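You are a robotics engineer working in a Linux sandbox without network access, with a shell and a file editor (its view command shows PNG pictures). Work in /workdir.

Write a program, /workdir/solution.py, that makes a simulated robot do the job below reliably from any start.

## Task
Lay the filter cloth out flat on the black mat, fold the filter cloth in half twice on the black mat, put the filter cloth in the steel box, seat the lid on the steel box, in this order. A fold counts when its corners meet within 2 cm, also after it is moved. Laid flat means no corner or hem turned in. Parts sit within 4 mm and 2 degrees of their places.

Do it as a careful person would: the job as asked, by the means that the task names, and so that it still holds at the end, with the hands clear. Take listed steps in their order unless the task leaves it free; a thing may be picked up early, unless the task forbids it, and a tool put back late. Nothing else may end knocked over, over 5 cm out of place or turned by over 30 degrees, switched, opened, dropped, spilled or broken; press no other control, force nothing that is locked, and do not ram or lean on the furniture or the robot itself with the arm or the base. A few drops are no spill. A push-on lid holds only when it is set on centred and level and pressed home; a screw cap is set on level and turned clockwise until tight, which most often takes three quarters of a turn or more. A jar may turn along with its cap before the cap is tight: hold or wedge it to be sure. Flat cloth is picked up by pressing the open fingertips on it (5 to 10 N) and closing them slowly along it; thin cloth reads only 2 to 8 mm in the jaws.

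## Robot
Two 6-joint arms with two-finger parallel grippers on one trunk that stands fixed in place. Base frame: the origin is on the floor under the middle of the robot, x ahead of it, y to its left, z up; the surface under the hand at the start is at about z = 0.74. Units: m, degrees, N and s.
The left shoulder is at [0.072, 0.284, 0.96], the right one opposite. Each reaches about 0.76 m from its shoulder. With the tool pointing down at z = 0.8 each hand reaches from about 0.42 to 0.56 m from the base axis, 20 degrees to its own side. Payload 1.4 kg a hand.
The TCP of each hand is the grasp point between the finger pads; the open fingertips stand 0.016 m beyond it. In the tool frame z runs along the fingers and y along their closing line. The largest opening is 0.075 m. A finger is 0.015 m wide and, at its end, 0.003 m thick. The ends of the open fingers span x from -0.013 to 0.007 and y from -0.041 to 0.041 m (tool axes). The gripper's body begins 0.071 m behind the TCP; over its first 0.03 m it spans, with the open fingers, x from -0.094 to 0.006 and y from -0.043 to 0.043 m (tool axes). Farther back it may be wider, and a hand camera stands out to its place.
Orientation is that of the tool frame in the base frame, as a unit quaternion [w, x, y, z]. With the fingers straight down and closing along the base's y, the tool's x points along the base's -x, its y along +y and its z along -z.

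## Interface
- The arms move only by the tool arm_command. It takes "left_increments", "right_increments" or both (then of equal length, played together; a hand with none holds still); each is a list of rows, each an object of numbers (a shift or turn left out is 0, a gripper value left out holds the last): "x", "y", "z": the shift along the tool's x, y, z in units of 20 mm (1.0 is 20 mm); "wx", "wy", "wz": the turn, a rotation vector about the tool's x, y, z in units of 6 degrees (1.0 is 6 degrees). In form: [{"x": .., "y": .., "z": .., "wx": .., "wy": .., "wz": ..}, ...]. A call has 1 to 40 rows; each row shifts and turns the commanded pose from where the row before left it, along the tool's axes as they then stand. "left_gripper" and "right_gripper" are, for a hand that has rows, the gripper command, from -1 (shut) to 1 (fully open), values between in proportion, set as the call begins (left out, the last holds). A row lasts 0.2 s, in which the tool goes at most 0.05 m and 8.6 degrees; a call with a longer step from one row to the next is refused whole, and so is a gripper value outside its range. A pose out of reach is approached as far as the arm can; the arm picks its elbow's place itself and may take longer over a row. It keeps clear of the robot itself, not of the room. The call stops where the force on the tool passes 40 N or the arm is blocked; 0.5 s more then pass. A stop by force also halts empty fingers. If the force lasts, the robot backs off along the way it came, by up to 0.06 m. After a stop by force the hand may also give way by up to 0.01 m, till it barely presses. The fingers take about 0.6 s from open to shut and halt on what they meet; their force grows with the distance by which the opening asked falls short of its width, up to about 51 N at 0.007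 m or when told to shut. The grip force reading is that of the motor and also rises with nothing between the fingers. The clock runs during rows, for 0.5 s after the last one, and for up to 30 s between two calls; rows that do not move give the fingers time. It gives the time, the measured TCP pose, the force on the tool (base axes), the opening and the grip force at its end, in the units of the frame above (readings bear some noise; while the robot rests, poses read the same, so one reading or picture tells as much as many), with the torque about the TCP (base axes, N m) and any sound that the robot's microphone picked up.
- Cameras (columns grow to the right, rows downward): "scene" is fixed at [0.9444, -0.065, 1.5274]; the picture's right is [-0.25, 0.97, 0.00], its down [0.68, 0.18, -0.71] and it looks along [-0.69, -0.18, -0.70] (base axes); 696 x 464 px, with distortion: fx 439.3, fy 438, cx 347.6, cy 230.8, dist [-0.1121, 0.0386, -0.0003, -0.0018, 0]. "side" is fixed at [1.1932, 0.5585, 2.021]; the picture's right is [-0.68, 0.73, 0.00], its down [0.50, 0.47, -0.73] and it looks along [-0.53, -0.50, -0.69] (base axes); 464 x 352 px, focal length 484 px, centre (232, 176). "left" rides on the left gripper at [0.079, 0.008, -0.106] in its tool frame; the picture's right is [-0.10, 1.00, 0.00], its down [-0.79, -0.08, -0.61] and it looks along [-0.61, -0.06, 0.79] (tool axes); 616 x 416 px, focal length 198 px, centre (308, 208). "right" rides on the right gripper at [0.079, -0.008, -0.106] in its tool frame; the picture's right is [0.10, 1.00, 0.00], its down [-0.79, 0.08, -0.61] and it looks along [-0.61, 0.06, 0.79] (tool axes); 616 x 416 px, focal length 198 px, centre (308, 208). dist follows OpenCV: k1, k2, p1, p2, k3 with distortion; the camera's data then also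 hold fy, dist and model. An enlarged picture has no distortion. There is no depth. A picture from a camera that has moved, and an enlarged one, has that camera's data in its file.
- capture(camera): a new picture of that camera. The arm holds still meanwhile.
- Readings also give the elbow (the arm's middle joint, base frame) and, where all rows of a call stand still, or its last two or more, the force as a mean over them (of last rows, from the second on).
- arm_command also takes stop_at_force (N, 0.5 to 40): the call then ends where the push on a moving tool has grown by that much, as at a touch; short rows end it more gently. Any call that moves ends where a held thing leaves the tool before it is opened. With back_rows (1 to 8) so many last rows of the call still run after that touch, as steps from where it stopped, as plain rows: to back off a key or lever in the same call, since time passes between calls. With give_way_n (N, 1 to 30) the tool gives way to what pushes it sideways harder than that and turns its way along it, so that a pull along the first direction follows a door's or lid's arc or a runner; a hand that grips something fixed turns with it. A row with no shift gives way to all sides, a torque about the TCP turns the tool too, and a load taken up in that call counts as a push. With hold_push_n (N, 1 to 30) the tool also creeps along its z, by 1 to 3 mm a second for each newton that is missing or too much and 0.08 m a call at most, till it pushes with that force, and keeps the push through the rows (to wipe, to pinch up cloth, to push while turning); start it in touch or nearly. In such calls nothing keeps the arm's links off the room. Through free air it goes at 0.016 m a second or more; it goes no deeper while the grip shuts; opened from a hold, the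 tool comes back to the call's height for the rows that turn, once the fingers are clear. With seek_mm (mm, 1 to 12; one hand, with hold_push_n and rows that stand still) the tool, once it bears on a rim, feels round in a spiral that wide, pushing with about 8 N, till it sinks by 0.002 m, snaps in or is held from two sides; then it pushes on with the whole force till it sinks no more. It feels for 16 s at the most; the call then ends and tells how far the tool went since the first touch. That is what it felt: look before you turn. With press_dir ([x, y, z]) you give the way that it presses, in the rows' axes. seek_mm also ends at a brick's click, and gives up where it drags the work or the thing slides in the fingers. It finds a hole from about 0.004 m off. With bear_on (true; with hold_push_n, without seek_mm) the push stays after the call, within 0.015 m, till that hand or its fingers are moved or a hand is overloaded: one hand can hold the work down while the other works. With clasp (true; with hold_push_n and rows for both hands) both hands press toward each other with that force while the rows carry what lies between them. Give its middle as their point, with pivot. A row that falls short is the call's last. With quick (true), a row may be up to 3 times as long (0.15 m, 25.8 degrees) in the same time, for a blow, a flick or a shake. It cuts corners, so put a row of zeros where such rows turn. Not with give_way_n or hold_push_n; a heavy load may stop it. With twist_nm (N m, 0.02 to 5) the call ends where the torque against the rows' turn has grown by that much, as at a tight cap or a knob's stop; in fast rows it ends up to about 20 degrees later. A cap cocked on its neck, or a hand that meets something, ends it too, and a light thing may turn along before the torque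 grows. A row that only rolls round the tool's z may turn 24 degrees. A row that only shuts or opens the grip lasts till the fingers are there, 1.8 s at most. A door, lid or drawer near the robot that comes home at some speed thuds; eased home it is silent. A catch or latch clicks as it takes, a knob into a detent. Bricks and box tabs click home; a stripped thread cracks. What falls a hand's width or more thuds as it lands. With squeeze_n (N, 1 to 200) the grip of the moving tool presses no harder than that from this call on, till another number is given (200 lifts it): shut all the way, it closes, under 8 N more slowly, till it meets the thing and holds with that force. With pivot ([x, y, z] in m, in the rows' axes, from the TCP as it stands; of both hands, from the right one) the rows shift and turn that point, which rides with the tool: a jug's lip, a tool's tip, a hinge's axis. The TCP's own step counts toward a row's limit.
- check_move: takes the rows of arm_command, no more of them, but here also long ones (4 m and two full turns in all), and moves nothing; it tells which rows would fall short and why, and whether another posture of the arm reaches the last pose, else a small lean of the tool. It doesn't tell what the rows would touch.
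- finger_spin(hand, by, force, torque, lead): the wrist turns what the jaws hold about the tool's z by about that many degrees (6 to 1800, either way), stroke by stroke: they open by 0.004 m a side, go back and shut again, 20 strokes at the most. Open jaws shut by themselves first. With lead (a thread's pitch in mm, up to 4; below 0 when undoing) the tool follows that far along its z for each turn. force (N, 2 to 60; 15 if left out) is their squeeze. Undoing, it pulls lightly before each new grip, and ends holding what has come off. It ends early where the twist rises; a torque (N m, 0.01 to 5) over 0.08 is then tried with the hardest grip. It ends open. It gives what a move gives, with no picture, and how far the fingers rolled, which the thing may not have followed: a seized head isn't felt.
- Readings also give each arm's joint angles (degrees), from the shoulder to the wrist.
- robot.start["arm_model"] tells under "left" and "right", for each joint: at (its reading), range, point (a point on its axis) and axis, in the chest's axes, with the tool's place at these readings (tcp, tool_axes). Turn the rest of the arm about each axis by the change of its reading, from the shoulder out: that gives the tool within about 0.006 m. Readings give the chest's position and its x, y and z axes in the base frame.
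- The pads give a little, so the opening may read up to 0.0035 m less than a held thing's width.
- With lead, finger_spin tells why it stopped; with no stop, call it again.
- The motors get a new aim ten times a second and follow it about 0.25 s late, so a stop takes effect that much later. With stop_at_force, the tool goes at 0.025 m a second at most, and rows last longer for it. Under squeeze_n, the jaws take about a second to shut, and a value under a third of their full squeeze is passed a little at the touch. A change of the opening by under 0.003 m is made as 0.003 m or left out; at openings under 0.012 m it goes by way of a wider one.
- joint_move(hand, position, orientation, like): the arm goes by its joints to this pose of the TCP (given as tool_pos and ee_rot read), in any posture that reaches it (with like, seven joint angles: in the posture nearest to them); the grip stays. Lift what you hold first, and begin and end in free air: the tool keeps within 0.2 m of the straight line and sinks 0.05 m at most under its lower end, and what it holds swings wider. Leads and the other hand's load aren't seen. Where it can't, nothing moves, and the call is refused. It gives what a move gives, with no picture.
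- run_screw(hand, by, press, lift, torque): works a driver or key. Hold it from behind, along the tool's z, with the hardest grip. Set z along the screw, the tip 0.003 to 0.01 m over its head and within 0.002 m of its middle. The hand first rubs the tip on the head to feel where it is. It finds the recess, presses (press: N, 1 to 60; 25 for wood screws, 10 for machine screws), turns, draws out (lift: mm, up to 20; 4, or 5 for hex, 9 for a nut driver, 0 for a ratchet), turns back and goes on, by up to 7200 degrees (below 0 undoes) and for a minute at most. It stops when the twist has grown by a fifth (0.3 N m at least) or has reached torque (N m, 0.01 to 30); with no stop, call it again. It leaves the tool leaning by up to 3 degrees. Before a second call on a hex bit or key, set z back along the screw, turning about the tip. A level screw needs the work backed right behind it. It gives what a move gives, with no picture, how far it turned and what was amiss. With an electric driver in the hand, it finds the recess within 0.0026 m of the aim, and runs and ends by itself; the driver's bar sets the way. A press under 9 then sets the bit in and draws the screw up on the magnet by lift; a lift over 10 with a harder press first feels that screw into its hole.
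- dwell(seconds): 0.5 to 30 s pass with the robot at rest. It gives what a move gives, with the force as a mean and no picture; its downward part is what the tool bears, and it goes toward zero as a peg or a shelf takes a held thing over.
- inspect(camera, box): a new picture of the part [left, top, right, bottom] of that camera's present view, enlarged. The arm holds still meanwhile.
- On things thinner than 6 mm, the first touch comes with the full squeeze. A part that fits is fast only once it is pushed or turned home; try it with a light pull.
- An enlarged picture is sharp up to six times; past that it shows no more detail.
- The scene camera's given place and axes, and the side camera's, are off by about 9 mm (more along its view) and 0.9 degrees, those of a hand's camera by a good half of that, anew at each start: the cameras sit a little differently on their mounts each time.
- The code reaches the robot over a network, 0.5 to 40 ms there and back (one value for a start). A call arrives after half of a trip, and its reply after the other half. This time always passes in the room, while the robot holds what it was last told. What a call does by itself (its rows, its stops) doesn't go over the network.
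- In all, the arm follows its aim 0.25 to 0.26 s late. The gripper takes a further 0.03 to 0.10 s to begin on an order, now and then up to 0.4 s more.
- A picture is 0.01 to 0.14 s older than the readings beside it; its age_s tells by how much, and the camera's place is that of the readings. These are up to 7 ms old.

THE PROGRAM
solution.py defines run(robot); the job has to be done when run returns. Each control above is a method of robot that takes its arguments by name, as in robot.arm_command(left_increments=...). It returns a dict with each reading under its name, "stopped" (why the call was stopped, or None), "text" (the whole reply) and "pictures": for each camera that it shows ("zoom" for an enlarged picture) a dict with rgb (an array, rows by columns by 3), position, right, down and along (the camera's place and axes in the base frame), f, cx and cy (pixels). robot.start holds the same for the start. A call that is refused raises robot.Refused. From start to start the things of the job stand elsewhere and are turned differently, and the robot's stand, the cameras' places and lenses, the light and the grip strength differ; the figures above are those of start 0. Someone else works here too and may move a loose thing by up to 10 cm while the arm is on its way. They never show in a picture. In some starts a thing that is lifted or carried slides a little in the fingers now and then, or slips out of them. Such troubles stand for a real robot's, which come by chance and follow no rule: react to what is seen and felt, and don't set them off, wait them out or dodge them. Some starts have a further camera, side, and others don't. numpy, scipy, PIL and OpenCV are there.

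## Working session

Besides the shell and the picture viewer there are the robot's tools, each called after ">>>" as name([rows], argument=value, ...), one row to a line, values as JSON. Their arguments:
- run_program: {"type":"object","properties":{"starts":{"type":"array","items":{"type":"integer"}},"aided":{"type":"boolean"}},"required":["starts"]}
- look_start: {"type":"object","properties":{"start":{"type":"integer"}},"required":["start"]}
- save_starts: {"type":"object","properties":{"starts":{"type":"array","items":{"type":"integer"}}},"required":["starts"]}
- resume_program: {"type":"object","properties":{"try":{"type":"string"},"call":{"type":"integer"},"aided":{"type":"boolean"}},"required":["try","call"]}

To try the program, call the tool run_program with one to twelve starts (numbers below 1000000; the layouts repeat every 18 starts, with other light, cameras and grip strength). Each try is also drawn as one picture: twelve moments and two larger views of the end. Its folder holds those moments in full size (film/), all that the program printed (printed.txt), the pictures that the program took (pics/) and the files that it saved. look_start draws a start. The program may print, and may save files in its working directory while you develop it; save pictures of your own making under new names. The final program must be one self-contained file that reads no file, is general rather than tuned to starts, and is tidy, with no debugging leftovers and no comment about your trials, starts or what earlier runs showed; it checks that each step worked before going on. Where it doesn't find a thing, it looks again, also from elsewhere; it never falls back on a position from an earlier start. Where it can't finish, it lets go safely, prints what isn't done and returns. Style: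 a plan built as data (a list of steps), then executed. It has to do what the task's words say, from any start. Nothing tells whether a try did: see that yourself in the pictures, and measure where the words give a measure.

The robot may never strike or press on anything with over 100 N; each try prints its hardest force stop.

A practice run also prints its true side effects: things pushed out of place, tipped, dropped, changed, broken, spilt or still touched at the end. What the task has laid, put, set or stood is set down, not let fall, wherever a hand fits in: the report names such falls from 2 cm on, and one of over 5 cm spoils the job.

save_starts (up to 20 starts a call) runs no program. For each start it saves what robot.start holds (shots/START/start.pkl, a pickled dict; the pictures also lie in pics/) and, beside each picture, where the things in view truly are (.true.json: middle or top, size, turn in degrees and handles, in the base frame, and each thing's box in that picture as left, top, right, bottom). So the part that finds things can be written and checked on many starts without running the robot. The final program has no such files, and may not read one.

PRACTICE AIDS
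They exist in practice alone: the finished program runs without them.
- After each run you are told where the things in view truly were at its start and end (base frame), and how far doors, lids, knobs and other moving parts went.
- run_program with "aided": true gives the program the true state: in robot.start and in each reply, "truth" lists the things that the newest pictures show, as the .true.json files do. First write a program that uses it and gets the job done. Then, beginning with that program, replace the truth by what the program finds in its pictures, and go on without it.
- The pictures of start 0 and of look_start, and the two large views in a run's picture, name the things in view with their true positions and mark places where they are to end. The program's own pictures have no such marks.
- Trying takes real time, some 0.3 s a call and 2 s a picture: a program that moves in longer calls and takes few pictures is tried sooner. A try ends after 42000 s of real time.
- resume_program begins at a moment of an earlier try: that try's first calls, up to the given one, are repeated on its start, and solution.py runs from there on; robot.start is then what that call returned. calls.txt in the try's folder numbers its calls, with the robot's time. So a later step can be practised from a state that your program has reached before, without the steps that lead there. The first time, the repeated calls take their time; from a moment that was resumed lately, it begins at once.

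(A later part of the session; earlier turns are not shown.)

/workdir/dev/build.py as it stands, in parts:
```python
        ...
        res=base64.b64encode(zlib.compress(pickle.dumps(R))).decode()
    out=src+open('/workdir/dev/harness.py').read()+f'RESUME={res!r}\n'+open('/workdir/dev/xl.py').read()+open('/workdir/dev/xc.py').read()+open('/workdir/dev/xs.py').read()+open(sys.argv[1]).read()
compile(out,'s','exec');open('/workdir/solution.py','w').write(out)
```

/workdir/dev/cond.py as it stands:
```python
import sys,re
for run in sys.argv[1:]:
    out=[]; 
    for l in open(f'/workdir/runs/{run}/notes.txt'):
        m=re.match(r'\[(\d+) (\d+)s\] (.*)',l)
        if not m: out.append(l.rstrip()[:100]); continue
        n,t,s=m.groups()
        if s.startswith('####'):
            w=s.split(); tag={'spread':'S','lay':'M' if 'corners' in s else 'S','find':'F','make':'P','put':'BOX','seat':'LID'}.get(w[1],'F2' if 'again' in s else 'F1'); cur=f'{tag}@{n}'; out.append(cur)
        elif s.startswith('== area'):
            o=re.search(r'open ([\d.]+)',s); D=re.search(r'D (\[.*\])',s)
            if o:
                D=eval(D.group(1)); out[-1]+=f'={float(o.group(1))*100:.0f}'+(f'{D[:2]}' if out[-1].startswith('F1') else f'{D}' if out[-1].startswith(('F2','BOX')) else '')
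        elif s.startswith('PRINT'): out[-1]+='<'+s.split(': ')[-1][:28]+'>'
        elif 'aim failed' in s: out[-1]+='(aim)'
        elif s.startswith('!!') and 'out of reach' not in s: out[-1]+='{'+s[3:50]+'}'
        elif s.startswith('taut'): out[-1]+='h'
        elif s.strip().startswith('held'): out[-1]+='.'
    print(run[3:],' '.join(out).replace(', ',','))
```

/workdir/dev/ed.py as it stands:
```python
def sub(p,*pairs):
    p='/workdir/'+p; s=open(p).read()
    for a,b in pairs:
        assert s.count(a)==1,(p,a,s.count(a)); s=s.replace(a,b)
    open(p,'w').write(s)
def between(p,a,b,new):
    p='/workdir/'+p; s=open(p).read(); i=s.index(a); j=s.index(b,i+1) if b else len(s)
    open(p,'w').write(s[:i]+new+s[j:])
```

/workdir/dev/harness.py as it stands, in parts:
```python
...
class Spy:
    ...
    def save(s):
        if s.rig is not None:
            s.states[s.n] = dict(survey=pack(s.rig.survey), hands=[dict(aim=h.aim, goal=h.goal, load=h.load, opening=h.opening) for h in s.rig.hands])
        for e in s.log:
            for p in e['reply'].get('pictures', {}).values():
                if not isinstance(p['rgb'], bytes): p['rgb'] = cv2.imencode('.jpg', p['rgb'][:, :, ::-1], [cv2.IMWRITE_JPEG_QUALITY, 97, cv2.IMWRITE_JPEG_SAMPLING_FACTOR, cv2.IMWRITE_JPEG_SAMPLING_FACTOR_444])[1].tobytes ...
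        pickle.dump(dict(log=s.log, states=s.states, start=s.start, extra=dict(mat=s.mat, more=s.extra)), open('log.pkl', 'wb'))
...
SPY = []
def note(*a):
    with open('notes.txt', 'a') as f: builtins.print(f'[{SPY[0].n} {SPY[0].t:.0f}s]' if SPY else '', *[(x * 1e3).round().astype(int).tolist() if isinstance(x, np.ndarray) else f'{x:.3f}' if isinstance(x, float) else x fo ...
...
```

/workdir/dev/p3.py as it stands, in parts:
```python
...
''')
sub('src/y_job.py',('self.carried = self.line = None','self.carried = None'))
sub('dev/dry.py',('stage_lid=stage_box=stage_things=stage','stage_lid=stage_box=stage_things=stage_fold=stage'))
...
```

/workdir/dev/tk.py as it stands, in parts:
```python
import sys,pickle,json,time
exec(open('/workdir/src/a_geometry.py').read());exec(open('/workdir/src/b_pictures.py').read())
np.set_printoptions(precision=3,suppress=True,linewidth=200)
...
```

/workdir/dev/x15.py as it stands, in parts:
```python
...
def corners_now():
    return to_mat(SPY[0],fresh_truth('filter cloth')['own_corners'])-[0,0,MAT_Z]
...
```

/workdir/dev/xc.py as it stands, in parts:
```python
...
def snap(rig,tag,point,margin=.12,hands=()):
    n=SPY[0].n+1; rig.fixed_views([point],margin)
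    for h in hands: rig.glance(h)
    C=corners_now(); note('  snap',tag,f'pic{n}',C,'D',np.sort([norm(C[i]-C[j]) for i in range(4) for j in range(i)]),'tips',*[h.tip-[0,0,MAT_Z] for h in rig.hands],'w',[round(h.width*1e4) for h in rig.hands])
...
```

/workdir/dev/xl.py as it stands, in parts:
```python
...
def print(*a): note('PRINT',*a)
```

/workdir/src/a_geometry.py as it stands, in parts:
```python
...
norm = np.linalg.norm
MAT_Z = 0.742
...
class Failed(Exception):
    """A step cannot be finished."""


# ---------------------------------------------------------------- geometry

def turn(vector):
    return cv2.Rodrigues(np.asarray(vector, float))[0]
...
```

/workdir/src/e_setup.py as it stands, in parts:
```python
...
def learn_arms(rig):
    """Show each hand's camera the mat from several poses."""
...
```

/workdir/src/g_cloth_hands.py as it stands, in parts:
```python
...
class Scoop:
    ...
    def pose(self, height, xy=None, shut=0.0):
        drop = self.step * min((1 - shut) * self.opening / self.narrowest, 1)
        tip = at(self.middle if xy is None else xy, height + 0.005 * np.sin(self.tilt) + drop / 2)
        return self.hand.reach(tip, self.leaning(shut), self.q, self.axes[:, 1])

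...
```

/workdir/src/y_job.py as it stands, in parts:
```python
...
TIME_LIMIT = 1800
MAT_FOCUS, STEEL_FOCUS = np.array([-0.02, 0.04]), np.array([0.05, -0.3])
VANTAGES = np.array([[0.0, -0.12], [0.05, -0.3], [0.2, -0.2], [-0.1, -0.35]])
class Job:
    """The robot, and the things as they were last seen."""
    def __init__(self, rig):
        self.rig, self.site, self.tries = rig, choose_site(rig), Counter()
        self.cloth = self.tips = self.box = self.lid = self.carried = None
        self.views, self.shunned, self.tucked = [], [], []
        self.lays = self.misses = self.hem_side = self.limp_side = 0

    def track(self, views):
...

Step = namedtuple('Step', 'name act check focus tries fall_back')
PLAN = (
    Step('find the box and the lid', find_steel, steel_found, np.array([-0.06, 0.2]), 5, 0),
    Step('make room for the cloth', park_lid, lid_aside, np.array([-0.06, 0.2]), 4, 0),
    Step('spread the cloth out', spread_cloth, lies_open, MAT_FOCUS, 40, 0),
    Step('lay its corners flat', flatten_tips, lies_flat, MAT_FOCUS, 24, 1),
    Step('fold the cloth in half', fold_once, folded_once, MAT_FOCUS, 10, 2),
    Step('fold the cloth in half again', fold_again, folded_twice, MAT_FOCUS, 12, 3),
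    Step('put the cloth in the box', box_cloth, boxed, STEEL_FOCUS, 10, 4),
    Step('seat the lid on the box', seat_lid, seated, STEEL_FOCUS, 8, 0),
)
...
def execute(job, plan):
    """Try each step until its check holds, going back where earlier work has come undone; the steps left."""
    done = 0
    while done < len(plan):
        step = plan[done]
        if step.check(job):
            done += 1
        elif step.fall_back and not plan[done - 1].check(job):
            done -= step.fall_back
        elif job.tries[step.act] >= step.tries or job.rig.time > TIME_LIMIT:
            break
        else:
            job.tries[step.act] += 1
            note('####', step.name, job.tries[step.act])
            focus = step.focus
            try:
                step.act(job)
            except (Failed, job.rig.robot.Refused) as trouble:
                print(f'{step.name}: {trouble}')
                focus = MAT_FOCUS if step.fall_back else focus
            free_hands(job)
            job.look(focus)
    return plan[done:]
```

```bash
cd /workdir; cat > /tmp/e2.py <<'E'
import sys; sys.path.insert(0,'/workdir/dev')
from ed import *
sub('src/a_geometry.py',('''    """A step cannot be finished."""
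''','''    """A step cannot be finished."""


class Spoilt(Failed):
    """A step has failed in a way that leaves the folds in doubt."""
'''))
y='src/y_job.py'
sub(y,
("        self.lays = self.misses = self.hem_side = self.limp_side = 0\n","        self.lays = self.misses = self.setbacks = self.hem_side = self.limpness = 0\n        self.shovelled = False\n"),
("'name act check focus tries fall_back'","'name act check focus tries needs_last'"),
("""np.array([-0.06, 0.2]), 5, 0)""","""HEAP_FOCUS, 5, False)"""),
("""np.array([-0.06, 0.2]), 4, 0)""","""HEAP_FOCUS, 4, False)"""),
("MAT_FOCUS, STEEL_FOCUS = np.array([-0.02, 0.04]), np.array([0.05, -0.3])","HEAP_FOCUS, MAT_FOCUS, STEEL_FOCUS = np.array([-0.06, 0.2]), np.array([-0.02, 0.04]), np.array([0.05, -0.3])"),
("MAT_FOCUS, 40, 0)","MAT_FOCUS, 40, False)"),
("MAT_FOCUS, 24, 1),\n","MAT_FOCUS, 24, True),\n    Step('turn the cloth the right way', turn_over, lies_ready, MAT_FOCUS, 2, True),\n"),
("MAT_FOCUS, 10, 2)","MAT_FOCUS, 10, True)"),
("MAT_FOCUS, 12, 3)","MAT_FOCUS, 12, True)"),
("STEEL_FOCUS, 10, 4)","STEEL_FOCUS, 10, True)"),
("STEEL_FOCUS, 8, 0)","STEEL_FOCUS, 8, False)"),
("""        elif step.fall_back and not plan[done - 1].check(job):
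            done -= step.fall_back""","""        elif step.needs_last and not plan[done - 1].check(job):
            done -= 1"""),
("""                focus = MAT_FOCUS if step.fall_back else focus
""","""                job.setbacks += 3 if isinstance(trouble, Spoilt) else 1
                focus = MAT_FOCUS if step.needs_last else focus
"""),
)
sub('dev/harness.py',("cv2.IMWRITE_JPEG_QUALITY, 97","cv2.IMWRITE_JPEG_QUALITY, 91"))
sub('dev/cond.py',("'find':'F',","'find':'F','turn':'T',"))
E
python3 /tmp/e2.py; cat dev/xl.py | head -30; cat > dev/x22.py <<'E'
def stage_left(s,off):
    n=SPY[0].n; C=corners_now(); t=s.hand.tip-[0,0,MAT_Z]; k=np.argsort(norm(C-t,axis=1))[:s.layers]
    missed=bool((C[k][:,2]<.025).any()); note('   LEFT',f'pic{n} share {off:.2f} missed {missed} tool',(C[k]-t)@s.hand.pose()[1],'z',C[k][:,2])
def stage_tip(job,corner,missing):
    n=SPY[0].n; C=corners_now(); k=norm(C[:,:2]-corner.xy,axis=1).argmin(); d=(C[k,:2]-corner.xy)@corner.inward
    note('   TIP',n-3,4,corner.xy,corner.inward,'own',int(k),f'in {d*1e3:.1f} z {C[k,2]*1e3:.1f} blunt {corner.blunt*1e3:.1f}',np.array(missing))
    LAST['C']=C
LAST={}
def stage_limpness(job):
    C=LAST['C']; return .001 if (-C[:,0]+C[:,1]).argmax()%2 else -.001
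def stage_drag():
    d=(.008,.014)[int(SPY[0].t*1000)%2]; note('   DRAG',d); return d
def stage_snap(tag,hand):
    snap(SPY[0].rig,tag.replace(' ','_'),hand.tip*[1,1,0]+[0,0,MAT_Z],.2)
def experiment(spy,rig,resumed):
    global TIME_LIMIT
    TIME_LIMIT=470; learn_arms(rig)
    note('LEFT UNDONE',[s.name for s in execute(Job(rig),PLAN)])
E
python3 dev/build.py dev/x22.py; sed -n 1,200p dev/dry.py | head -90
```

```text
LIDS=np.array([[0.263, -0.644], [0.659, -0.388], [0.683, -0.403], [0.705, -0.352], [0.706, -0.343], [0.647, -0.348], [0.618, -0.231], [0.623, -0.29], [0.678, -0.251], [0.73, -0.211], [0.639, -0.254], [0.581, -0.254], [0.667, -0.355], [0.643, -0.302], [0.608, -0.395], [0.644, -0.39], [0.686, -0.363], [0.642, -0.254]])
def layout(spy):
    t=spy.thing('steel lid'); return int(norm(LIDS-t['centre'][:2],axis=1).argmin())
def last_truth(spy,name):
    return next((t for e in spy.log[::-1] for t in e['reply'].get('truth') or [] if t['name']==name),None) or next(t for t in spy.start['truth'] if t['name']==name)
def true_square(spy,name,half=.103,height=.048):
    t=last_truth(spy,name); return Square(to_mat(spy,t['centre']),rad(t['yaw']-spy.mat['yaw']),half,height)
VARIANT=dict(wide=.03,long=.035,fill=.8,swing=0)
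def fresh_truth(name):
    spy=SPY[0]
    for cam in (None,'scene','left','right'):
        if cam: spy.capture(camera=cam)
        for e in spy.log[::-1]:
            if e['name'] not in('capture','inspect'): break
            t=next((t for t in e['reply'].get('truth') or [] if t['name']==name),None)
            if t: return t
    return last_truth(spy,name)
def dq(s,T): return 'None' if s is None else f'{((s.middle-T.middle)*1e3).round(1)} {np.degrees(wrap(s.yaw-T.yaw,np.pi/2)):.1f}d z{(s.height-T.height)*1e3:.1f} sl{np.degrees(s.slope).round(1)}'
def true_lid():
    spy=SPY[0]; t=fresh_truth('steel lid'); s=Square(to_mat(spy,t['centre']),rad(t['yaw']-spy.mat['yaw']),.105,t['centre'][2]-.801+.0515); s.t=t; return s
def stage_lid(tag,a,b=None,aim=None):
    spy=SPY[0]
    if not spy.truth: return note('  ',tag,a.middle,None if b is None else dq(b,a))
    T=true_lid(); B=true_square(spy,'steel box'); B.height=.0515
    note('  ',tag,'| true-box',dq(T,B).split(' sl')[0],'tilt',T.t['tilt'],'| thought',dq(a,T),*(['| aim',aim-B.middle,'box',B.middle] if aim is not None else ['| seen',dq(b,T)]))
def stage_box(tag,b):
    if SPY[0].truth: note('  ',tag,dq(b,true_square(SPY[0],'steel box')))
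    else: note('  ',tag,b and b.middle)
def stage_things(job):
    spy=SPY[0]
# dry.py layout.. : kinematic dry run of the cloth steps with scripted outlines
exec(open('/workdir/dev/load.py').read())
VERB='-v' in sys.argv
def note(*a):
    if VERB or a[0] in('  limp','fold plan','box plan','knob tilt','folded'): print('   ',*a)
def stage(*a): pass
stage_lid=stage_box=stage_things=stage_fold=stage_scoop=stage_variant=stage
exec([l for l in open('/workdir/dev/xl.py') if l.startswith('VARIANT')][0])
_hl=open('/workdir/src/h_cloth_steps.py').read().replace('if norm(left.tip - right.tip) < span + 0.018:','if norm(left.tip - right.tip) > 0.29:'); exec(compile(_hl,'h','exec'))
def left_behind(*a): return False
def stage_target(b,s): return b.middle
class Kin:
    Refused=RuntimeError
    def __init__(s,start):
        s.start=start; s.t=0; s.least=.008; s.q={h:rad(np.array(start[h+'_joint angles'])[[0,1,3,4,5,6]]-[0,0,0,0,90,0])*JOINT_SIGNS[h] for h in HANDS}; s.c={h:q.copy() for h,q in s.q.items()}; s.w=dict.fromkeys(HANDS,.075); s.rig=None; s.worst={}
    def reply(s):
        r=dict(stopped=None,text='',time_s=s.t)
        for h in HANDS:
            r[h+'_joint angles']=np.insert(np.degrees(s.q[h]*JOINT_SIGNS[h])+[0,0,0,0,90,0],2,0); r[h+'_grip_width']=s.w[h]; r[h+'_wrist_force']=np.zeros(3)
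        return r
    def arm_command(s,**k):
        n=len(k.get('left_increments') or k['right_increments']); assert 0<n<=40; s.t+=.2*n+.5
        import inspect; who='/'.join([f.function for f in inspect.stack(0) if f.function not in('arm_command','command','play','line','<module>')][:2])
        for i in range(n):
            for h in HANDS:
                if h+'_increments' in k:
                    row=k[h+'_increments'][i]; tcp,A=chain(s.c[h])[3:]; d=.02*np.array([row[a] for a in 'xyz']); w=rad(6)*np.array([row[a] for a in('wx','wy','wz')]); assert norm(d)<=.05 and norm(w)<=rad(8.6)
                    s.c[h]=solve_chain(tcp+A@d,A@turn(w)); st=stiction(s.q[h]); s.q[h]=np.clip(s.q[h],s.c[h]-st,s.c[h]+st)
            if min(x.pose(s.q[x.name])[0][2] for x in s.rig.hands)<MAT_Z-.004: continue
            B=[x.balls(s.q[x.name]) for x in s.rig.hands]
            for key,v in [('arms',gap_between(*B))]+[('crowd'+x.name[0],-x.crowding(s.q[x.name]).max()) for x in s.rig.hands]+[(nm,min(t.gaps(b).min() for b in B)) for nm,t in s.rig.obstacles.items()]: s.worst[key]=min(s.worst.get(key,(9,'')),(v,who+(f' {[int(s.rig.obstacles[key].gaps(b).argmin()) for b in B]}' if key in s.rig.obstacles else f' {s.rig.hands[key[-1]=="r"].crowding(s.q[HANDS[key[-1]=="r"]]).argmax()}' if key[0]=='c' else '')+f' {np.degrees(s.q[HANDS[key!="crowdl"]]).round()}'))
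        for h in HANDS:
            if h+'_gripper' in k: s.w[h]=max((k[h+'_gripper']+1)/2*.075,s.least)
        return s.reply()
    def dwell(s,seconds): s.t+=seconds; return s.reply()
    def report(s,tag): print(f'  {tag} t={s.t:.0f}',{k:(round(float(v)*1e3),w) for k,(v,w) in s.worst.items() if v<(-.004 if k[0]=='c' else .03 if k=='arms' else .012)}); s.worst={}
def poly(P):
    m=np.zeros(TABLE_GRID.xy.shape[:2],np.uint8); cv2.fillPoly(m,[np.int32(TABLE_GRID.cell(np.array(P))[:,::-1]*16)],1,shift=4); return Outline(m)
NOW=[None]
def cloth_outline(v): return NOW[0]
Rig.look=Rig.zoom=Rig.glance=lambda s,*a:None
def printed_line(views,xy,*a): return xy
Rig.fixed_views=lambda s,*a:[]
def make(n):
    st=pickle.load(open(f'/workdir/shots/{n}/start.pkl','rb')); T={t['name']:t for t in json.load(open(f'/workdir/shots/{n}/pics/000_scene.true.json'))['things']}; m=T['black mat']
    sv=Survey(st,np.array(m['top'][:2]),rad(m['yaw']+90)); r=Kin(st); rig=r.rig=Rig(r,sv)
    sq=lambda t,*a:Square((np.array(t['centre'])-m['top'])@about_z(rad(m['yaw']+90)),rad(t['yaw']-m['yaw']),*a)
    rig.obstacles.update(box=sq(T['steel box'],.103,.048),lid=sq(T['steel lid'],.105,.008),knob=sq(T['steel lid'],.014,.035))
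    return r,rig
def rect(site,a,b,c,d): return poly([site.xy(a,c),site.xy(b,c),site.xy(b,d),site.xy(a,d)])
Rig.close_views=lambda s,*a:[]
def fit_lid(v,l): return l
def fit_box(v,b): return b
def hide(v,l): return v
def rim_shows(*a): return False
Rig.look=Rig.zoom=Rig.glance=lambda s,*a:None
def _look(s,focus):
    s.rig.travel({hand: watch_pose(hand, focus) for hand in s.rig.hands}); s.cloth=NOW[0]; s.track([])
Job.look=_look
if __name__=='__main__':
  for n in [int(a) for a in sys.argv[1:] if a[0]!='-']:
    r,rig=make(n); job=Job(rig); site=job.site; h=.159; print(n,site.middle); t0=time.time(); job.box,job.lid=rig.obstacles['box'],rig.obstacles['lid']
    def go(f,o,tag,focus=MAT_FOCUS):
        if o is not None: job.cloth=NOW[0]=o
        try: f(job)
        except Failed as e: print('  FAILED',e)
        free_hands(job); job.look(focus); r.report(tag)
    job.look(MAT_FOCUS); r.report('start')
    if not lid_aside(job):
        r.least=.031; go(park_lid,None,'park'); job.lid=parking_place(job); job.look(MAT_FOCUS); r.least=.008; print('  aside',lid_aside(job))
    if '-s' in sys.argv:
      go(spread_cloth,poly([(-.07,.26),(-.2,.37),(-.08,.45),(.02,.36)]),'trail')
      job.misses=3; go(spread_cloth,poly(job.box.middle+np.array([(-.07,.07),(-.07,-.07),(.07,-.07),(.07,.07)])),'anywhere')
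      for tag,o in (('tri',poly([(-.13,.28),(-.13,-.15),(.09,.07)])),('sq',rect(site,-h,h,-h,h))): go(spread_cloth,o,tag)
    if '-m' in sys.argv:
      for a,b in ((-1,1),(1,1),(1,-1),(-1,-1)):
        r.least=.0019; P=[site.xy(h*x,h*y) for x,y in ((-1,1),(1,1),(1,-1),(-1,-1))]; k=((-1,1),(1,1),(1,-1),(-1,-1)).index((a,b)); P=P[k:]+P[:k]
        go(lambda job:straighten_tip(job,job.cloth.quad(site.ahead)[k]),poly([P[0]+.02*unit(P[1]-P[0])]+P[1:]+[P[0]+.02*unit(P[3]-P[0])]),f'mend{k}'); r.least=.008
    job.limp_side=1 if '-L' in sys.argv else -1 if '-R' in sys.argv else 0
    go(fold_once,rect(site,-h,h,-h,h),'fold1'); c=folding_place(job)-[CLOTH_SIDE/2,0]
    go(fold_again,poly(c+np.array([(0,-.081),(.324,-.081),(.324,.081),(0,.081)])),'fold2')
    go(box_cloth,poly(c+np.array([(0,-.081),(.16,-.081),(.16,.081),(0,.081)])),'box',STEEL_FOCUS)
    if '-l' in sys.argv:
      r.least=.031; go(seat_lid,None,'lid',STEEL_FOCUS); job.lid=Square(job.box.middle,job.box.yaw,LID_HALF,LID_ON_BOX); job.look(STEEL_FOCUS); print('  seated',seated(job)); r.report('check'); go(seat_lid,None,'relid',STEEL_FOCUS)
    print('  cpu',round(time.time()-t0))
```

```bash
cd /workdir; python3 - <<'E'
import sys; sys.path.insert(0,'/workdir/dev')
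from ed import *
sub('dev/dry.py',("stage_scoop=stage_variant=stage","stage_scoop=stage_snap=stage\ndef stage_drag(): return .012\ndef stage_limpness(job): return job.limpness"),
("job.limp_side=1 if","job.limpness=1 if"),("r.least=.0019; P=","r.least=.0022; job.shovelled=False; P="))
E
(python3 dev/dry.py 1 5 -m -L > /tmp/d1.txt 2>&1 &  python3 dev/dry.py 2 10 -m -R > /tmp/d2.txt 2>&1; wait); cat /tmp/d1.txt /tmp/d2.txt | cut -c1-330
```

```text
1 [0.034 0.03 ]
  start t=3 {}
  mend0 t=33 {}
  mend1 t=67 {}
  mend2 t=101 {}
  mend3 t=131 {}
      limp [1 1] hem 1 plans 2
  fold1 t=200 {'arms': (27, 'grip/draw_top_layer [  8.  47. 102. -21.  32. -41.]')}
    fold plan 2.422222222222376 [-0.13  0.15] [-0.13 -0.01]
  fold2 t=229 {}
  box t=260 {}
  cpu 17
5 [-0.016  0.02 ]
  start t=4 {}
  mend0 t=33 {}
  mend1 t=67 {}
  mend2 t=100 {'box': (11, 'straighten_tip/<lambda> [0, 18] [ 24.  57.  84.  -1. -25.  34.]')}
  mend3 t=130 {}
      limp [1 1] hem 1 plans 2
  fold1 t=199 {'arms': (28, 'grip/draw_top_layer [  8.  47. 102. -20.  32. -41.]')}
    fold plan 2.5688888888890054 [-0.18  0.1 ] [-0.18 -0.06]
  fold2 t=228 {}
  box t=259 {}
  cpu 12
2 [-0.046  0.03 ]
  start t=3 {}
  mend0 t=32 {}
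  mend1 t=66 {}
  mend2 t=100 {}
  mend3 t=131 {}
      limp [-1 -1] hem 1 plans 1
  fold1 t=199 {'arms': (27, 'grip/draw_top_layer [  8.  50.  95. -17.  32. -41.]')}
    fold plan 3.208888888889164 [-0.21  0.15] [-0.21 -0.01]
  fold2 t=230 {}
  box t=260 {}
  cpu 16
10 [0.034 0.012]
  start t=3 {}
  mend0 t=33 {}
  mend1 t=67 {}
  mend2 t=100 {}
  mend3 t=130 {}
      limp [-1 -1] hem -1 plans 2
  fold1 t=195 {}
    fold plan 2.4559320689152226 [-0.13   0.096] [-0.13  -0.064]
  fold2 t=225 {}
  box t=260 {}
  cpu 13
```

```bash
cd /workdir; cp -r src dev/src_035; python3 dev/build.py dev/x22.py
```

```text
(no output)
```

>>> run_program(starts=[55,56,57,59,60,61,62,63,64,66,68,71], aided=true)

```text
start 55: the program ran to its end; ended at 473 s after 392 calls; force stops 1, the hardest at 44 N; side effects: none; picture: runs/035_start55/film.png
truly, at the start (base frame, m): filter cloth middle [0.336, 0.196, 0.759], its own corners [[0.384, 0.274, 0.742], [0.355, 0.116, 0.743], [0.354, 0.059, 0.743], [0.232, 0.208, 0.741]], 28% lying open; black mat top [0.43, -0.07, 0.742], turned -90.0 degrees; cloth box top [0.33, -0.387, 0.744], turned -90.0 degrees; steel lid middle [0.659, -0.388, 0.757], turned -176.0 degrees; steel box middle [0.33, -0.387, 0.765], turned -90.0 degrees
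truly, at the end (base frame, m): filter cloth middle [0.424, 0.081, 0.76], its own corners [[0.474, -0.007, 0.748], [0.468, 0.0, 0.756], [0.465, -0.007, 0.752], [0.448, 0.013, 0.743]], 16% lying open; black mat top [0.43, -0.07, 0.742], turned -90.0 degrees; cloth box top [0.33, -0.387, 0.744], turned -90.0 degrees; steel lid middle [0.659, -0.388, 0.757], turned -176.0 degrees; steel box middle [0.33, -0.387, 0.765], turned -90.0 degrees

start 56: the program ran to its end; ended at 565 s after 501 calls; force stops 0; side effects: none; picture: runs/035_start56/film.png
truly, at the start (base frame, m): filter cloth middle [0.433, 0.255, 0.755], its own corners [[0.466, 0.332, 0.743], [0.505, 0.214, 0.741], [0.466, 0.142, 0.741], [0.308, 0.277, 0.741]], 27% lying open; black mat top [0.53, -0.07, 0.742], turned -90.0 degrees; cloth box top [0.43, -0.387, 0.744], turned -90.0 degrees; steel lid middle [0.683, -0.403, 0.757], turned -106.0 degrees; steel box middle [0.43, -0.387, 0.765], turned -90.0 degrees
truly, at the end (base frame, m): filter cloth middle [0.473, -0.002, 0.745], its own corners [[0.636, 0.063, 0.757], [0.318, 0.076, 0.743], [0.305, 0.065, 0.741], [0.617, 0.063, 0.743]], 51% lying open; black mat top [0.53, -0.07, 0.742], turned -90.0 degrees; cloth box top [0.429, -0.387, 0.744], turned -90.0 degrees; steel lid middle [0.683, -0.403, 0.757], turned -106.0 degrees; steel box middle [0.429, -0.387, 0.765], turned -90.0 degrees

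start 57: the program ran to its end; ended at 486 s after 417 calls; force stops 0; side effects: none; picture: runs/035_start57/film.png
truly, at the start (base frame, m): filter cloth middle [0.426, 0.22, 0.758], its own corners [[0.47, 0.3, 0.743], [0.491, 0.154, 0.742], [0.448, 0.093, 0.743], [0.374, 0.223, 0.744]], 27% lying open; black mat top [0.53, -0.07, 0.742], turned -90.0 degrees; cloth box top [0.43, -0.387, 0.744], turned -90.0 degrees; steel lid middle [0.705, -0.352, 0.758], turned -28.0 degrees; steel box middle [0.43, -0.387, 0.765], turned -90.0 degrees
truly, at the end (base frame, m): filter cloth middle [0.437, -0.032, 0.746], its own corners [[0.576, 0.118, 0.743], [0.341, 0.081, 0.743], [0.351, -0.198, 0.743], [0.587, -0.183, 0.758]], 81% lying open; black mat top [0.53, -0.07, 0.742], turned -90.0 degrees; cloth box top [0.427, -0.387, 0.744], turned -91.0 degrees; steel lid middle [0.693, -0.412, 0.757], turned -1.0 degrees; steel box middle [0.427, -0.387, 0.765], turned -91.0 degrees

start 59: the program ran to its end; ended at 495 s after 389 calls; force stops 0; side effects: none; picture: runs/035_start59/film.png
truly, at the start (base frame, m): filter cloth middle [0.428, 0.245, 0.755], its own corners [[0.451, 0.319, 0.742], [0.494, 0.209, 0.741], [0.464, 0.128, 0.743], [0.287, 0.281, 0.741]], 29% lying open; black mat top [0.48, -0.02, 0.742], turned -90.0 degrees; cloth box top [0.38, -0.337, 0.744], turned -90.0 degrees; steel lid middle [0.647, -0.348, 0.757], turned 171.0 degrees; steel box middle [0.38, -0.337, 0.765], turned -90.0 degrees
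truly, at the end (base frame, m): filter cloth middle [0.416, 0.026, 0.747], its own corners [[0.53, 0.198, 0.741], [0.309, 0.124, 0.747], [0.284, -0.157, 0.744], [0.594, -0.092, 0.75]], 86% lying open; black mat top [0.48, -0.02, 0.742], turned -90.0 degrees; cloth box top [0.38, -0.337, 0.744], turned -90.0 degrees; steel lid middle [0.647, -0.348, 0.757], turned 171.0 degrees; steel box middle [0.38, -0.337, 0.765], turned -90.0 degrees

start 60: the program ran to its end; ended at 532 s after 429 calls; force stops 4, the hardest at 40 N; side effects: none; picture: runs/035_start60/film.png
truly, at the start (base frame, m): filter cloth middle [0.353, 0.289, 0.758], its own corners [[0.412, 0.364, 0.743], [0.411, 0.233, 0.743], [0.376, 0.162, 0.743], [0.263, 0.355, 0.741]], 29% lying open; black mat top [0.43, 0.03, 0.742], turned -90.0 degrees; cloth box top [0.33, -0.287, 0.744], turned -90.0 degrees; steel lid middle [0.618, -0.231, 0.758], turned -104.0 degrees; steel box middle [0.33, -0.287, 0.765], turned -90.0 degrees
truly, at the end (base frame, m): filter cloth middle [0.489, 0.041, 0.744], its own corners [[0.337, 0.197, 0.754], [0.627, 0.191, 0.743], [0.647, -0.12, 0.748], [0.334, -0.111, 0.749]], 99% lying open; black mat top [0.43, 0.03, 0.742], turned -90.0 degrees; cloth box top [0.33, -0.287, 0.744], turned -90.0 degrees; steel lid middle [0.609, -0.31, 0.757], turned -90.0 degrees; steel box middle [0.33, -0.287, 0.765], turned -90.0 degrees

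start 61: the program ran to its end; ended at 508 s after 468 calls; force stops 0; side effects: none; picture: runs/035_start61/film.png
truly, at the start (base frame, m): filter cloth middle [0.343, 0.367, 0.756], its own corners [[0.364, 0.458, 0.742], [0.421, 0.341, 0.741], [0.404, 0.249, 0.741], [0.205, 0.378, 0.741]], 30% lying open; black mat top [0.43, 0.03, 0.742], turned -90.0 degrees; cloth box top [0.33, -0.287, 0.744], turned -90.0 degrees; steel lid middle [0.623, -0.29, 0.757], turned -103.0 degrees; steel box middle [0.33, -0.287, 0.765], turned -90.0 degrees
truly, at the end (base frame, m): filter cloth middle [0.319, -0.285, 0.752], its own corners [[0.25, -0.36, 0.745], [0.268, -0.364, 0.745], [0.25, -0.359, 0.751], [0.261, -0.351, 0.761]], 25% lying open; black mat top [0.43, 0.03, 0.742], turned -90.0 degrees; cloth box top [0.335, -0.292, 0.744], turned -89.0 degrees; steel lid middle [0.336, -0.297, 0.804], turned -89.0 degrees; steel box middle [0.335, -0.292, 0.765], turned -89.0 degrees

start 62: the program ran to its end; ended at 390 s after 376 calls; force stops 0; side effects: none; picture: runs/035_start62/film.png
truly, at the start (base frame, m): filter cloth middle [0.433, 0.312, 0.757], its own corners [[0.473, 0.395, 0.742], [0.509, 0.26, 0.744], [0.479, 0.2, 0.743], [0.339, 0.329, 0.741]], 28% lying open; black mat top [0.48, 0.03, 0.742], turned -90.0 degrees; cloth box top [0.38, -0.287, 0.744], turned -90.0 degrees; steel lid middle [0.678, -0.251, 0.758], turned -132.0 degrees; steel box middle [0.38, -0.287, 0.765], turned -90.0 degrees
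truly, at the end (base frame, m): filter cloth middle [0.379, -0.3, 0.751], its own corners [[0.301, -0.37, 0.75], [0.314, -0.364, 0.746], [0.295, -0.357, 0.757], [0.317, -0.376, 0.758]], 25% lying open; black mat top [0.48, 0.03, 0.742], turned -90.0 degrees; cloth box top [0.382, -0.29, 0.744], turned -90.0 degrees; steel lid middle [0.383, -0.292, 0.801], turned -90.0 degrees; steel box middle [0.382, -0.29, 0.765], turned -90.0 degrees

start 63: the program ran to its end; ended at 507 s after 463 calls; force stops 1, the hardest at 40 N; side effects: none; picture: runs/035_start63/film.png
truly, at the start (base frame, m): filter cloth middle [0.445, 0.262, 0.756], its own corners [[0.444, 0.374, 0.742], [0.499, 0.254, 0.782], [0.543, 0.158, 0.743], [0.38, 0.189, 0.743]], 33% lying open; black mat top [0.53, 0.03, 0.742], turned -90.0 degrees; cloth box top [0.43, -0.287, 0.744], turned -90.0 degrees; steel lid middle [0.73, -0.211, 0.758], turned -68.0 degrees; steel box middle [0.43, -0.287, 0.765], turned -90.0 degrees
truly, at the end (base frame, m): filter cloth middle [0.482, 0.067, 0.743], its own corners [[0.338, -0.106, 0.755], [0.337, 0.19, 0.757], [0.629, 0.243, 0.743], [0.655, -0.079, 0.743]], 99% lying open; black mat top [0.53, 0.03, 0.742], turned -90.0 degrees; cloth box top [0.422, -0.285, 0.744], turned -89.0 degrees; steel lid middle [0.73, -0.211, 0.758], turned -68.0 degrees; steel box middle [0.422, -0.285, 0.765], turned -89.0 degrees

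start 64: the program ran to its end; ended at 500 s after 378 calls; force stops 0; side effects: none; picture: runs/035_start64/film.png
truly, at the start (base frame, m): filter cloth middle [0.313, 0.327, 0.757], its own corners [[0.341, 0.419, 0.743], [0.387, 0.277, 0.741], [0.375, 0.209, 0.743], [0.198, 0.303, 0.741]], 27% lying open; black mat top [0.43, 0.03, 0.742], turned -90.0 degrees; cloth box top [0.33, -0.287, 0.744], turned -90.0 degrees; steel lid middle [0.639, -0.255, 0.758], turned 104.0 degrees; steel box middle [0.33, -0.287, 0.765], turned -90.0 degrees
truly, at the end (base frame, m): filter cloth middle [0.447, 0.047, 0.744], its own corners [[0.286, -0.117, 0.746], [0.293, 0.194, 0.752], [0.604, 0.209, 0.743], [0.596, -0.091, 0.761]], 98% lying open; black mat top [0.43, 0.03, 0.742], turned -90.0 degrees; cloth box top [0.33, -0.287, 0.744], turned -90.0 degrees; steel lid middle [0.639, -0.255, 0.758], turned 104.0 degrees; steel box middle [0.33, -0.287, 0.765], turned -90.0 degrees

start 66: the program ran to its end; ended at 464 s after 394 calls; force stops 0; side effects: none; picture: runs/035_start66/film.png
truly, at the start (base frame, m): filter cloth middle [0.421, 0.213, 0.758], its own corners [[0.411, 0.322, 0.744], [0.511, 0.198, 0.753], [0.506, 0.154, 0.751], [0.361, 0.16, 0.743]], 28% lying open; black mat top [0.48, -0.02, 0.742], turned -90.0 degrees; cloth box top [0.38, -0.337, 0.744], turned -90.0 degrees; steel lid middle [0.667, -0.355, 0.757], turned -13.0 degrees; steel box middle [0.38, -0.337, 0.765], turned -90.0 degrees
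truly, at the end (base frame, m): filter cloth middle [0.367, -0.348, 0.753], its own corners [[0.291, -0.276, 0.753], [0.314, -0.284, 0.768], [0.308, -0.281, 0.758], [0.317, -0.273, 0.759]], 23% lying open; black mat top [0.48, -0.02, 0.742], turned -90.0 degrees; cloth box top [0.386, -0.345, 0.744], turned -91.0 degrees; steel lid middle [0.384, -0.346, 0.801], turned -1.0 degrees; steel box middle [0.386, -0.345, 0.765], turned -91.0 degrees

start 68: the program ran to its end; ended at 436 s after 416 calls; force stops 0; side effects: none; picture: runs/035_start68/film.png
truly, at the start (base frame, m): filter cloth middle [0.302, 0.295, 0.757], its own corners [[0.348, 0.389, 0.743], [0.377, 0.239, 0.759], [0.358, 0.192, 0.741], [0.203, 0.298, 0.741]], 29% lying open; black mat top [0.43, -0.07, 0.742], turned -90.0 degrees; cloth box top [0.33, -0.387, 0.744], turned -90.0 degrees; steel lid middle [0.608, -0.395, 0.757], turned 176.0 degrees; steel box middle [0.33, -0.387, 0.765], turned -90.0 degrees
truly, at the end (base frame, m): filter cloth middle [0.328, -0.381, 0.748], its own corners [[0.245, -0.315, 0.745], [0.253, -0.313, 0.745], [0.249, -0.31, 0.749], [0.264, -0.301, 0.754]], 27% lying open; black mat top [0.43, -0.07, 0.742], turned -90.0 degrees; cloth box top [0.335, -0.391, 0.744], turned -90.0 degrees; steel lid middle [0.335, -0.392, 0.801], turned -180.0 degrees; steel box middle [0.335, -0.391, 0.765], turned -90.0 degrees

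start 71: the program ran to its end; ended at 516 s after 459 calls; force stops 0; side effects: none; picture: runs/035_start71/film.png
truly, at the start (base frame, m): filter cloth middle [0.4, 0.304, 0.757], its own corners [[0.391, 0.382, 0.743], [0.477, 0.292, 0.741], [0.479, 0.2, 0.743], [0.255, 0.291, 0.741]], 29% lying open; black mat top [0.48, 0.03, 0.742], turned -90.0 degrees; cloth box top [0.38, -0.287, 0.744], turned -90.0 degrees; steel lid middle [0.642, -0.254, 0.758], turned -76.0 degrees; steel box middle [0.38, -0.287, 0.765], turned -90.0 degrees
truly, at the end (base frame, m): filter cloth middle [0.4, 0.096, 0.746], its own corners [[0.423, 0.31, 0.759], [0.571, 0.038, 0.755], [0.334, -0.116, 0.743], [0.456, 0.153, 0.743]], 66% lying open; black mat top [0.48, 0.03, 0.742], turned -90.0 degrees; cloth box top [0.38, -0.287, 0.744], turned -90.0 degrees; steel lid middle [0.642, -0.254, 0.758], turned -76.0 degrees; steel box middle [0.38, -0.287, 0.765], turned -90.0 degrees
```

```bash
cd /workdir; python3 dev/cond.py $(ls runs|grep ^035); ls -la runs/035*/log.pkl | awk '{print $5/1e6,$9}' | tr '\n' ' '
```

```text
_start55 F@12=28 S@26.=35 S@47..h=49 S@79..h=97 S@106..h=98 M@152..h=97 F1@198{stopped in row 3 (left hand): the held thing le}=50[14,17] F2@288..=26[13,15,25,25,27,29] BOX@324.<a layer was left behind>=26[9,11,16,22,25,27] S@350.=18 S@371.=16
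_start56 F@12=27 S@26.=36 S@47..h=50 S@78..h=100 M@122.=100 F1@159=51[5,11] F2@213..=26[5,10,11,12,13,15] BOX@245.<a layer was left behind>=28[15,15,18,20,33,34] S@268.=30 S@289...h=59 S@332..h=99 T@379..h=99 F1@423{stopped in row 3 (left hand): the held thing le}=51[17,24]
_start57 F@12=27 P@26<the lid is not in the hand>=27 P@47=27 S@71.=41 S@92..h=98 S@120..h=98 S@148..h=99 T@192..h=100 F1@236=51[8,25] F2@290..=27[10,15,17,20,23,23] BOX@323.<a layer was left behind>=28[13,18,22,24,29,30] S@346.=22 S@367.=35 S@388..h=81
_start59 F@12=29 S@26.=37 S@47..h=62 S@78..h=98 M@123.=99 S@144....=99 S@206.....=98 S@269..h=95 S@302..h=86 S@334...=86
_start60 F@12=29 P@26=29 S@50.=33 S@74..h=49 S@107{stopped in row 3 (left hand): the force on the }..{stopped in row 3 (left hand): the force on the }=50 S@140..h=50 S@168...{stopped in row 1 (left hand): the force on the }=50 S@211..h=90 S@241{stopped in row 3 (right hand): the force on the}....h=96 S@302..h=98 S@335..h=98 S@368...h=99
_start61 F@12=30 S@26.=38 S@47...h=57 S@94..{stopped in row 3 (right hand): the held thing l}..=58 S@148..h=99 M@192.=99 M@229.=100 F1@269{stopped in row 3 (right hand): the held thing l}=50[6,7] F2@351..=26[6,14,18,21,22,24] BOX@387.=25[6,17,18,19,21,21] LID@415=25
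_start62 F@12=28 S@26.=35 S@47..h=90 S@76..h=99 T@121..h=98 M@167.=99 F1@204=51[7,14] F2@262..=27[11,15,19,20,21,23] BOX@297.=25[14,15,17,19,23,28] LID@325=25
_start63 F@12=33 S@26.=30 S@50..h=56 S@80..h=98 M@128.{stopped in row 3 (left hand): the force on the }=98 S@161..h=99 M@208.=90 S@237..=37 S@274..h=52 S@307..h=97 S@338..h=95 M@382.=97 M@419..h=99
_start64 F@12=27 S@26.=36 S@47..h=52 S@78{stopped in row 3 (left hand): the held thing le}...h=52 S@121..h=50 S@151.=26 S@172.=23 S@193.=25 S@214.=25 S@235.=40 S@256..h=91 S@286{stopped in row 15 (right hand): the arm was blo}=91 S@296..h=93 S@329..h=98
_start66 F@12=28 S@26.=39 S@47..h=45 S@76..h=85 S@104..h=85 S@133.=53 S@156..h=63 S@184..h=97 F1@229=51[11,26] F2@279..=26[8,13,21,26,27,32] BOX@311.=23[12,13,14,17,27,28] LID@339=23
_start68 F@12=29 S@26.=40 S@50..h=51 S@82..h=100 M@129.=100 T@166..h=100 M@213.=100 F1@250=51[11,13] F2@304..=26[10,12,13,13,22,24] BOX@337.=27[6,8,8,18,18,25] LID@365=27
_start71 F@12=29 S@26.=38 S@50..h=47 S@78..h=92 S@109..h=99 M@153.=100 T@190..h=99 F1@237=51[6,12] F2@295..=26[11,12,13,16,21,23] BOX@328.<a layer was left behind>=28[18,18,20,20,35,36] S@354.=34 S@375...h=59 S@417...h=66
24.7957 runs/035_start55/log.pkl 30.8684 runs/035_start56/log.pkl 25.7435 runs/035_start57/log.pkl 23.1034 runs/035_start59/log.pkl 26.3312 runs/035_start60/log.pkl 28.7981 runs/035_start61/log.pkl 25.393 runs/035_start62/log.pkl 28.5669 runs/035_start63/log.pkl 23.3032 runs/035_start64/log.pkl 24.1482 runs/035_start66/log.pkl 26.8291 runs/035_start68/log.pkl 27.7761 runs/035_start71/log.pkl 
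```

```bash
cd /workdir; python3 dev/an60.py $(ls runs|grep ^035) 2>&1 | grep -v "snap" | cut -c1-170
```

```text
## 035_start55
## 035_start56
## 035_start57
## 035_start59
## 035_start60
## 035_start61
## 035_start62
## 035_start63
## 035_start64
## 035_start66
## 035_start68
## 035_start71
```

```bash
cd /workdir; cat > dev/an60.py <<'E'
# corner history in layer order (NB NT FT FB), frame: out along the loose corner's diagonal, lateral (toward robot), z
import sys,re,numpy as np
np.set_printoptions(linewidth=220)
for run in sys.argv[1:]:
    tag=''; order=None; F=None; side=1; drag=''
    for l in open(f'/workdir/runs/{run}/notes.txt'):
        if '####' in l: tag=l.split('#### ')[1].strip(); continue
        m=re.search(r' limp .* hem (-?1)',l)
        if m:
            side=int(m[1]); near=F[:,0]<F[:,0].mean(); bottom=(F[:,1]-F[:,1].mean())*side<0
            order=[int(np.flatnonzero((near==a)&(bottom==b))[0]) for a,b in((1,1),(1,0),(0,0),(0,1))]
            print('##',run,'flat z',F[order,2].astype(int),'nb'+'SW'[order[0]%2],'hem',side,'dD %.0f'%(np.linalg.norm((F[0]-F[2])[:2])-np.linalg.norm((F[1]-F[3])[:2])),l.split('limp')[1].split('hem')[0])
        m=re.search(r'DRAG (\S+)|(pressed|dragged) (\[.*?\])',l)
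        if m: drag+=' '+(m[1] or m[3])
        m=re.search(r'LEFT pic(\d+) share (\S+) missed (\w+)',l)
        if m and (m[3]=='True' or float(m[2])>.085): print('     LEFT',m[1],m[2],m[3])
        m=re.search(r'(== area|snap \w+).*?(\[\[.*?\]\])',l)
        if not m: continue
        kind,C,n=m[1],np.array(eval(m[2]),float),l.split(']')[0][1:]
        if tag.startswith('fold the cloth in half ') and 'again' not in tag and order:
            print(f'  {n:9} F1  {kind[:9]:9} top-bottom (ahead,out,z) near',((C[order[1]]-C[order[0]])*[1,side,1]).astype(int),'far',((C[order[2]]-C[order[3]])*[1,side,1]).astype(int),'z',C[order,2].astype(int),drag if kind[0]=='=' else '')
            if kind[0]=='=': drag=''
        elif order and (tag.startswith('fold the cloth in half again') or tag.startswith('put') or tag.startswith('seat')) and kind[:6] not in('snap e','snap 4'):
            P=C[order]; u=np.array([-1,side])/2**.5; v=np.array([-1,-side])/2**.5; Q=P[:,:2]-P[:,:2].mean(0)
            D=max(np.linalg.norm(a-b) for a in P for b in P); Dxy=max(np.linalg.norm((a-b)[:2]) for a in P for b in P)
            print(f'  {n:9}',{'f':'F2 ','p':'BOX','s':'LID'}[tag[0]],f'{kind:9}','out',(Q@u).round().astype(int),'lat',(Q@v).round().astype(int),'z',P[:,2].astype(int),f'D {D:.0f} xy {Dxy:.0f}')
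        if kind[0]=='=': F=C
E
python3 dev/an60.py $(ls runs|grep ^035) 2>&1 | cut -c1-170
```

```text
## 035_start55 flat z [5 4 9 9] nbS hem -1 dD 21  [0, -1] 
  278 325s  F1  snap befo top-bottom (ahead,out,z) near [13  4  7] far [ 2 -1 17] z [ 3 10 21  4] 
  288 333s  F1  == area   top-bottom (ahead,out,z) near [12  0  7] far [ 2 -1 17] z [ 3 10 21  4]  0.008 [-11, 3, 1] [-6, 13, 3]
  324 371s  F2  == area   out [ 10   1   5 -15] lat [ -1 -13  11   4] z [ 3  8  1 18] D 29 xy 25
     LEFT 340 0.15 False
  350 403s  BOX == area   out [ 4 -4  1 -1] lat [ -2 -10   5   7] z [ 1  3  2 24] D 27 xy 17
## 035_start56 flat z [6 8 2 2] nbS hem 1 dD 1  [11, 1] 
  203 227s  F1  snap befo top-bottom (ahead,out,z) near [7 0 9] far [5 0 2] z [ 1 10  3  1] 
  213 235s  F1  == area   top-bottom (ahead,out,z) near [7 0 9] far [5 0 2] z [ 1 10  3  1]  0.008 [-1, 2, 2] [-4, -1, 4]
  245 269s  F2  == area   out [-1 -2  8 -4] lat [ 6 -5  4 -4] z [1 4 3 8] D 15 xy 14
     LEFT 258 0.30 True
  268 295s  BOX == area   out [-19  -4  15   8] lat [  9  -3   4 -10] z [ 1  1 -1  2] D 34 xy 34
## 035_start56 flat z [12  1 12  6] nbS hem 1 dD -8  [-4, 1] 
  491 556s  F1  snap befo top-bottom (ahead,out,z) near [13 11  1] far [19  0 14] z [ 0  1 15  1] 
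  501 564s  F1  == area   top-bottom (ahead,out,z) near [13 11  2] far [19  0 14] z [-1  1 15  1]  0.008 [-2, 4, 1] [-5, 1, 2]
## 035_start57 flat z [ 0 10  5  3] nbS hem 1 dD 17  [21, 1] 
  280 322s  F1  snap befo top-bottom (ahead,out,z) near [23 -5  7] far [ 3 -6  5] z [ 5 12  6  1] 
  290 330s  F1  == area   top-bottom (ahead,out,z) near [23 -5  7] far [ 3 -6  5] z [ 5 12  6  1]  0.008 [-2, 1, 4] [-4, 0, 4]
  323 361s  F2  == area   out [  4  -5  11 -10] lat [ 4 -8  6 -2] z [ 4 11 17 18] D 23 xy 23
     LEFT 336 0.29 True
  346 386s  BOX == area   out [-13  -4  16   1] lat [11 -5  3 -8] z [ 2  7  5 19] D 30 xy 30
## 035_start61 flat z [1 3 3 7] nbS hem -1 dD 1  [-33, -1] 
  341 380s  F1  snap befo top-bottom (ahead,out,z) near [ 4 -3  5] far [-3 -4  4] z [1 6 5 1] 
  351 388s  F1  == area   top-bottom (ahead,out,z) near [ 4 -3  5] far [-3 -4  4] z [1 6 5 1]  0.008 [-2, -1, 0] [-3, 1, 1]
  387 429s  F2  == area   out [  5   2   7 -13] lat [-3 -8  8  3] z [ 1  2  9 15] D 24 xy 21
     LEFT 400 0.11 False
  404 453s  BOX snap 0    out [-1 -2  4 -1] lat [-2 -6  4  4] z [273 268 288 281] D 23 xy 11
  415 464s  BOX == area   out [ 6 -4  6 -8] lat [  4 -11   5   2] z [ 3  3  9 19] D 21 xy 18
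  458 499s  LID == area   out [ 6 -4  5 -8] lat [  4 -11   5   3] z [ 3  3  9 19] D 22 xy 19
## 035_start62 flat z [1 6 4 4] nbS hem -1 dD 6  [-37, -1] 
  252 262s  F1  snap befo top-bottom (ahead,out,z) near [11  6  6] far [ 6 -3  3] z [2 8 4 1] 
  262 269s  F1  == area   top-bottom (ahead,out,z) near [11  6  6] far [ 6 -3  3] z [2 8 4 1]  0.008 [-2, -1, 2] [-4, 1, 2]
  297 309s  F2  == area   out [-2 -6 11 -3] lat [12 -6  4 -9] z [ 3  1  1 11] D 23 xy 21
  314 333s  BOX snap 0    out [ 0 -4 -1  5] lat [11 -5  3 -8] z [274 265 273 293] D 29 xy 20
  325 344s  BOX == area   out [ 2 -7  6 -1] lat [ 15  -4   2 -13] z [15  4  8 16] D 28 xy 28
  366 379s  LID == area   out [ 1 -7  6 -1] lat [ 15  -3   2 -14] z [15  4  8 16] D 29 xy 29
## 035_start66 flat z [11 11  1 11] nbS hem 1 dD 11  [1, 1] 
  269 342s  F1  snap befo top-bottom (ahead,out,z) near [24 -2  9] far [ 5 -5  8] z [ 6 15  9  1] 
  279 349s  F1  == area   top-bottom (ahead,out,z) near [24 -2  9] far [ 5 -5  8] z [ 6 15  9  1]  0.008 [-4, 2, 1] [-4, 1, 2]
  311 381s  F2  == area   out [  7  -5  12 -14] lat [  6 -11  10  -5] z [ 6 12  9 19] D 32 xy 30
  328 404s  BOX snap 0    out [-2 -2  5 -2] lat [  4 -10  11  -6] z [271 273 289 277] D 27 xy 22
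  339 415s  BOX == area   out [-2 -3 13 -8] lat [  2 -11  10  -1] z [16 17 11 26] D 28 xy 26
  384 454s  LID == area   out [-2 -3 13 -8] lat [  1 -11  10  -1] z [16 17 11 26] D 29 xy 26
## 035_start68 flat z [14  7 11  1] nbS hem 1 dD -5  [11, 1] 
  294 316s  F1  snap befo top-bottom (ahead,out,z) near [8 4 9] far [ 6 -7  6] z [ 1 10 15  9] 
  304 323s  F1  == area   top-bottom (ahead,out,z) near [8 4 9] far [ 6 -7  6] z [ 1 10 15  9]  0.008 [-3, 2, 3] [-4, 1, 3]
  337 358s  F2  == area   out [ 1 -2  8 -6] lat [ 10  -3   4 -10] z [ 1  3  5 13] D 24 xy 21
  354 381s  BOX snap 0    out [-1 -3 -2  6] lat [ 9 -5  3 -8] z [270 266 268 294] D 30 xy 18
  365 392s  BOX == area   out [ 2 -2  2 -2] lat [  9   2   3 -14] z [ 3  4  7 12] D 25 xy 24
  406 427s  LID == area   out [ 2 -2  2 -2] lat [  9   2   3 -14] z [ 3  3  7 12] D 25 xy 24
## 035_start71 flat z [1 3 3 1] nbS hem -1 dD 11  [-33, -1] 
  285 310s  F1  snap befo top-bottom (ahead,out,z) near [9 8 1] far [ 5 -1  4] z [ 3  4 10  6] 
  295 318s  F1  == area   top-bottom (ahead,out,z) near [9 8 1] far [ 5 -1  4] z [ 3  4 10  6]  0.008 [-3, 0, 1] [-3, -1, 2]
  328 352s  F2  == area   out [ 0 -1  9 -8] lat [ 9 -5  1 -5] z [ 2  1  2 15] D 23 xy 19
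     LEFT 344 0.39 True
  354 382s  BOX == area   out [-19  -2  15   6] lat [ 11  -1   1 -12] z [ 1  1  1 12] D 36 xy 35
```

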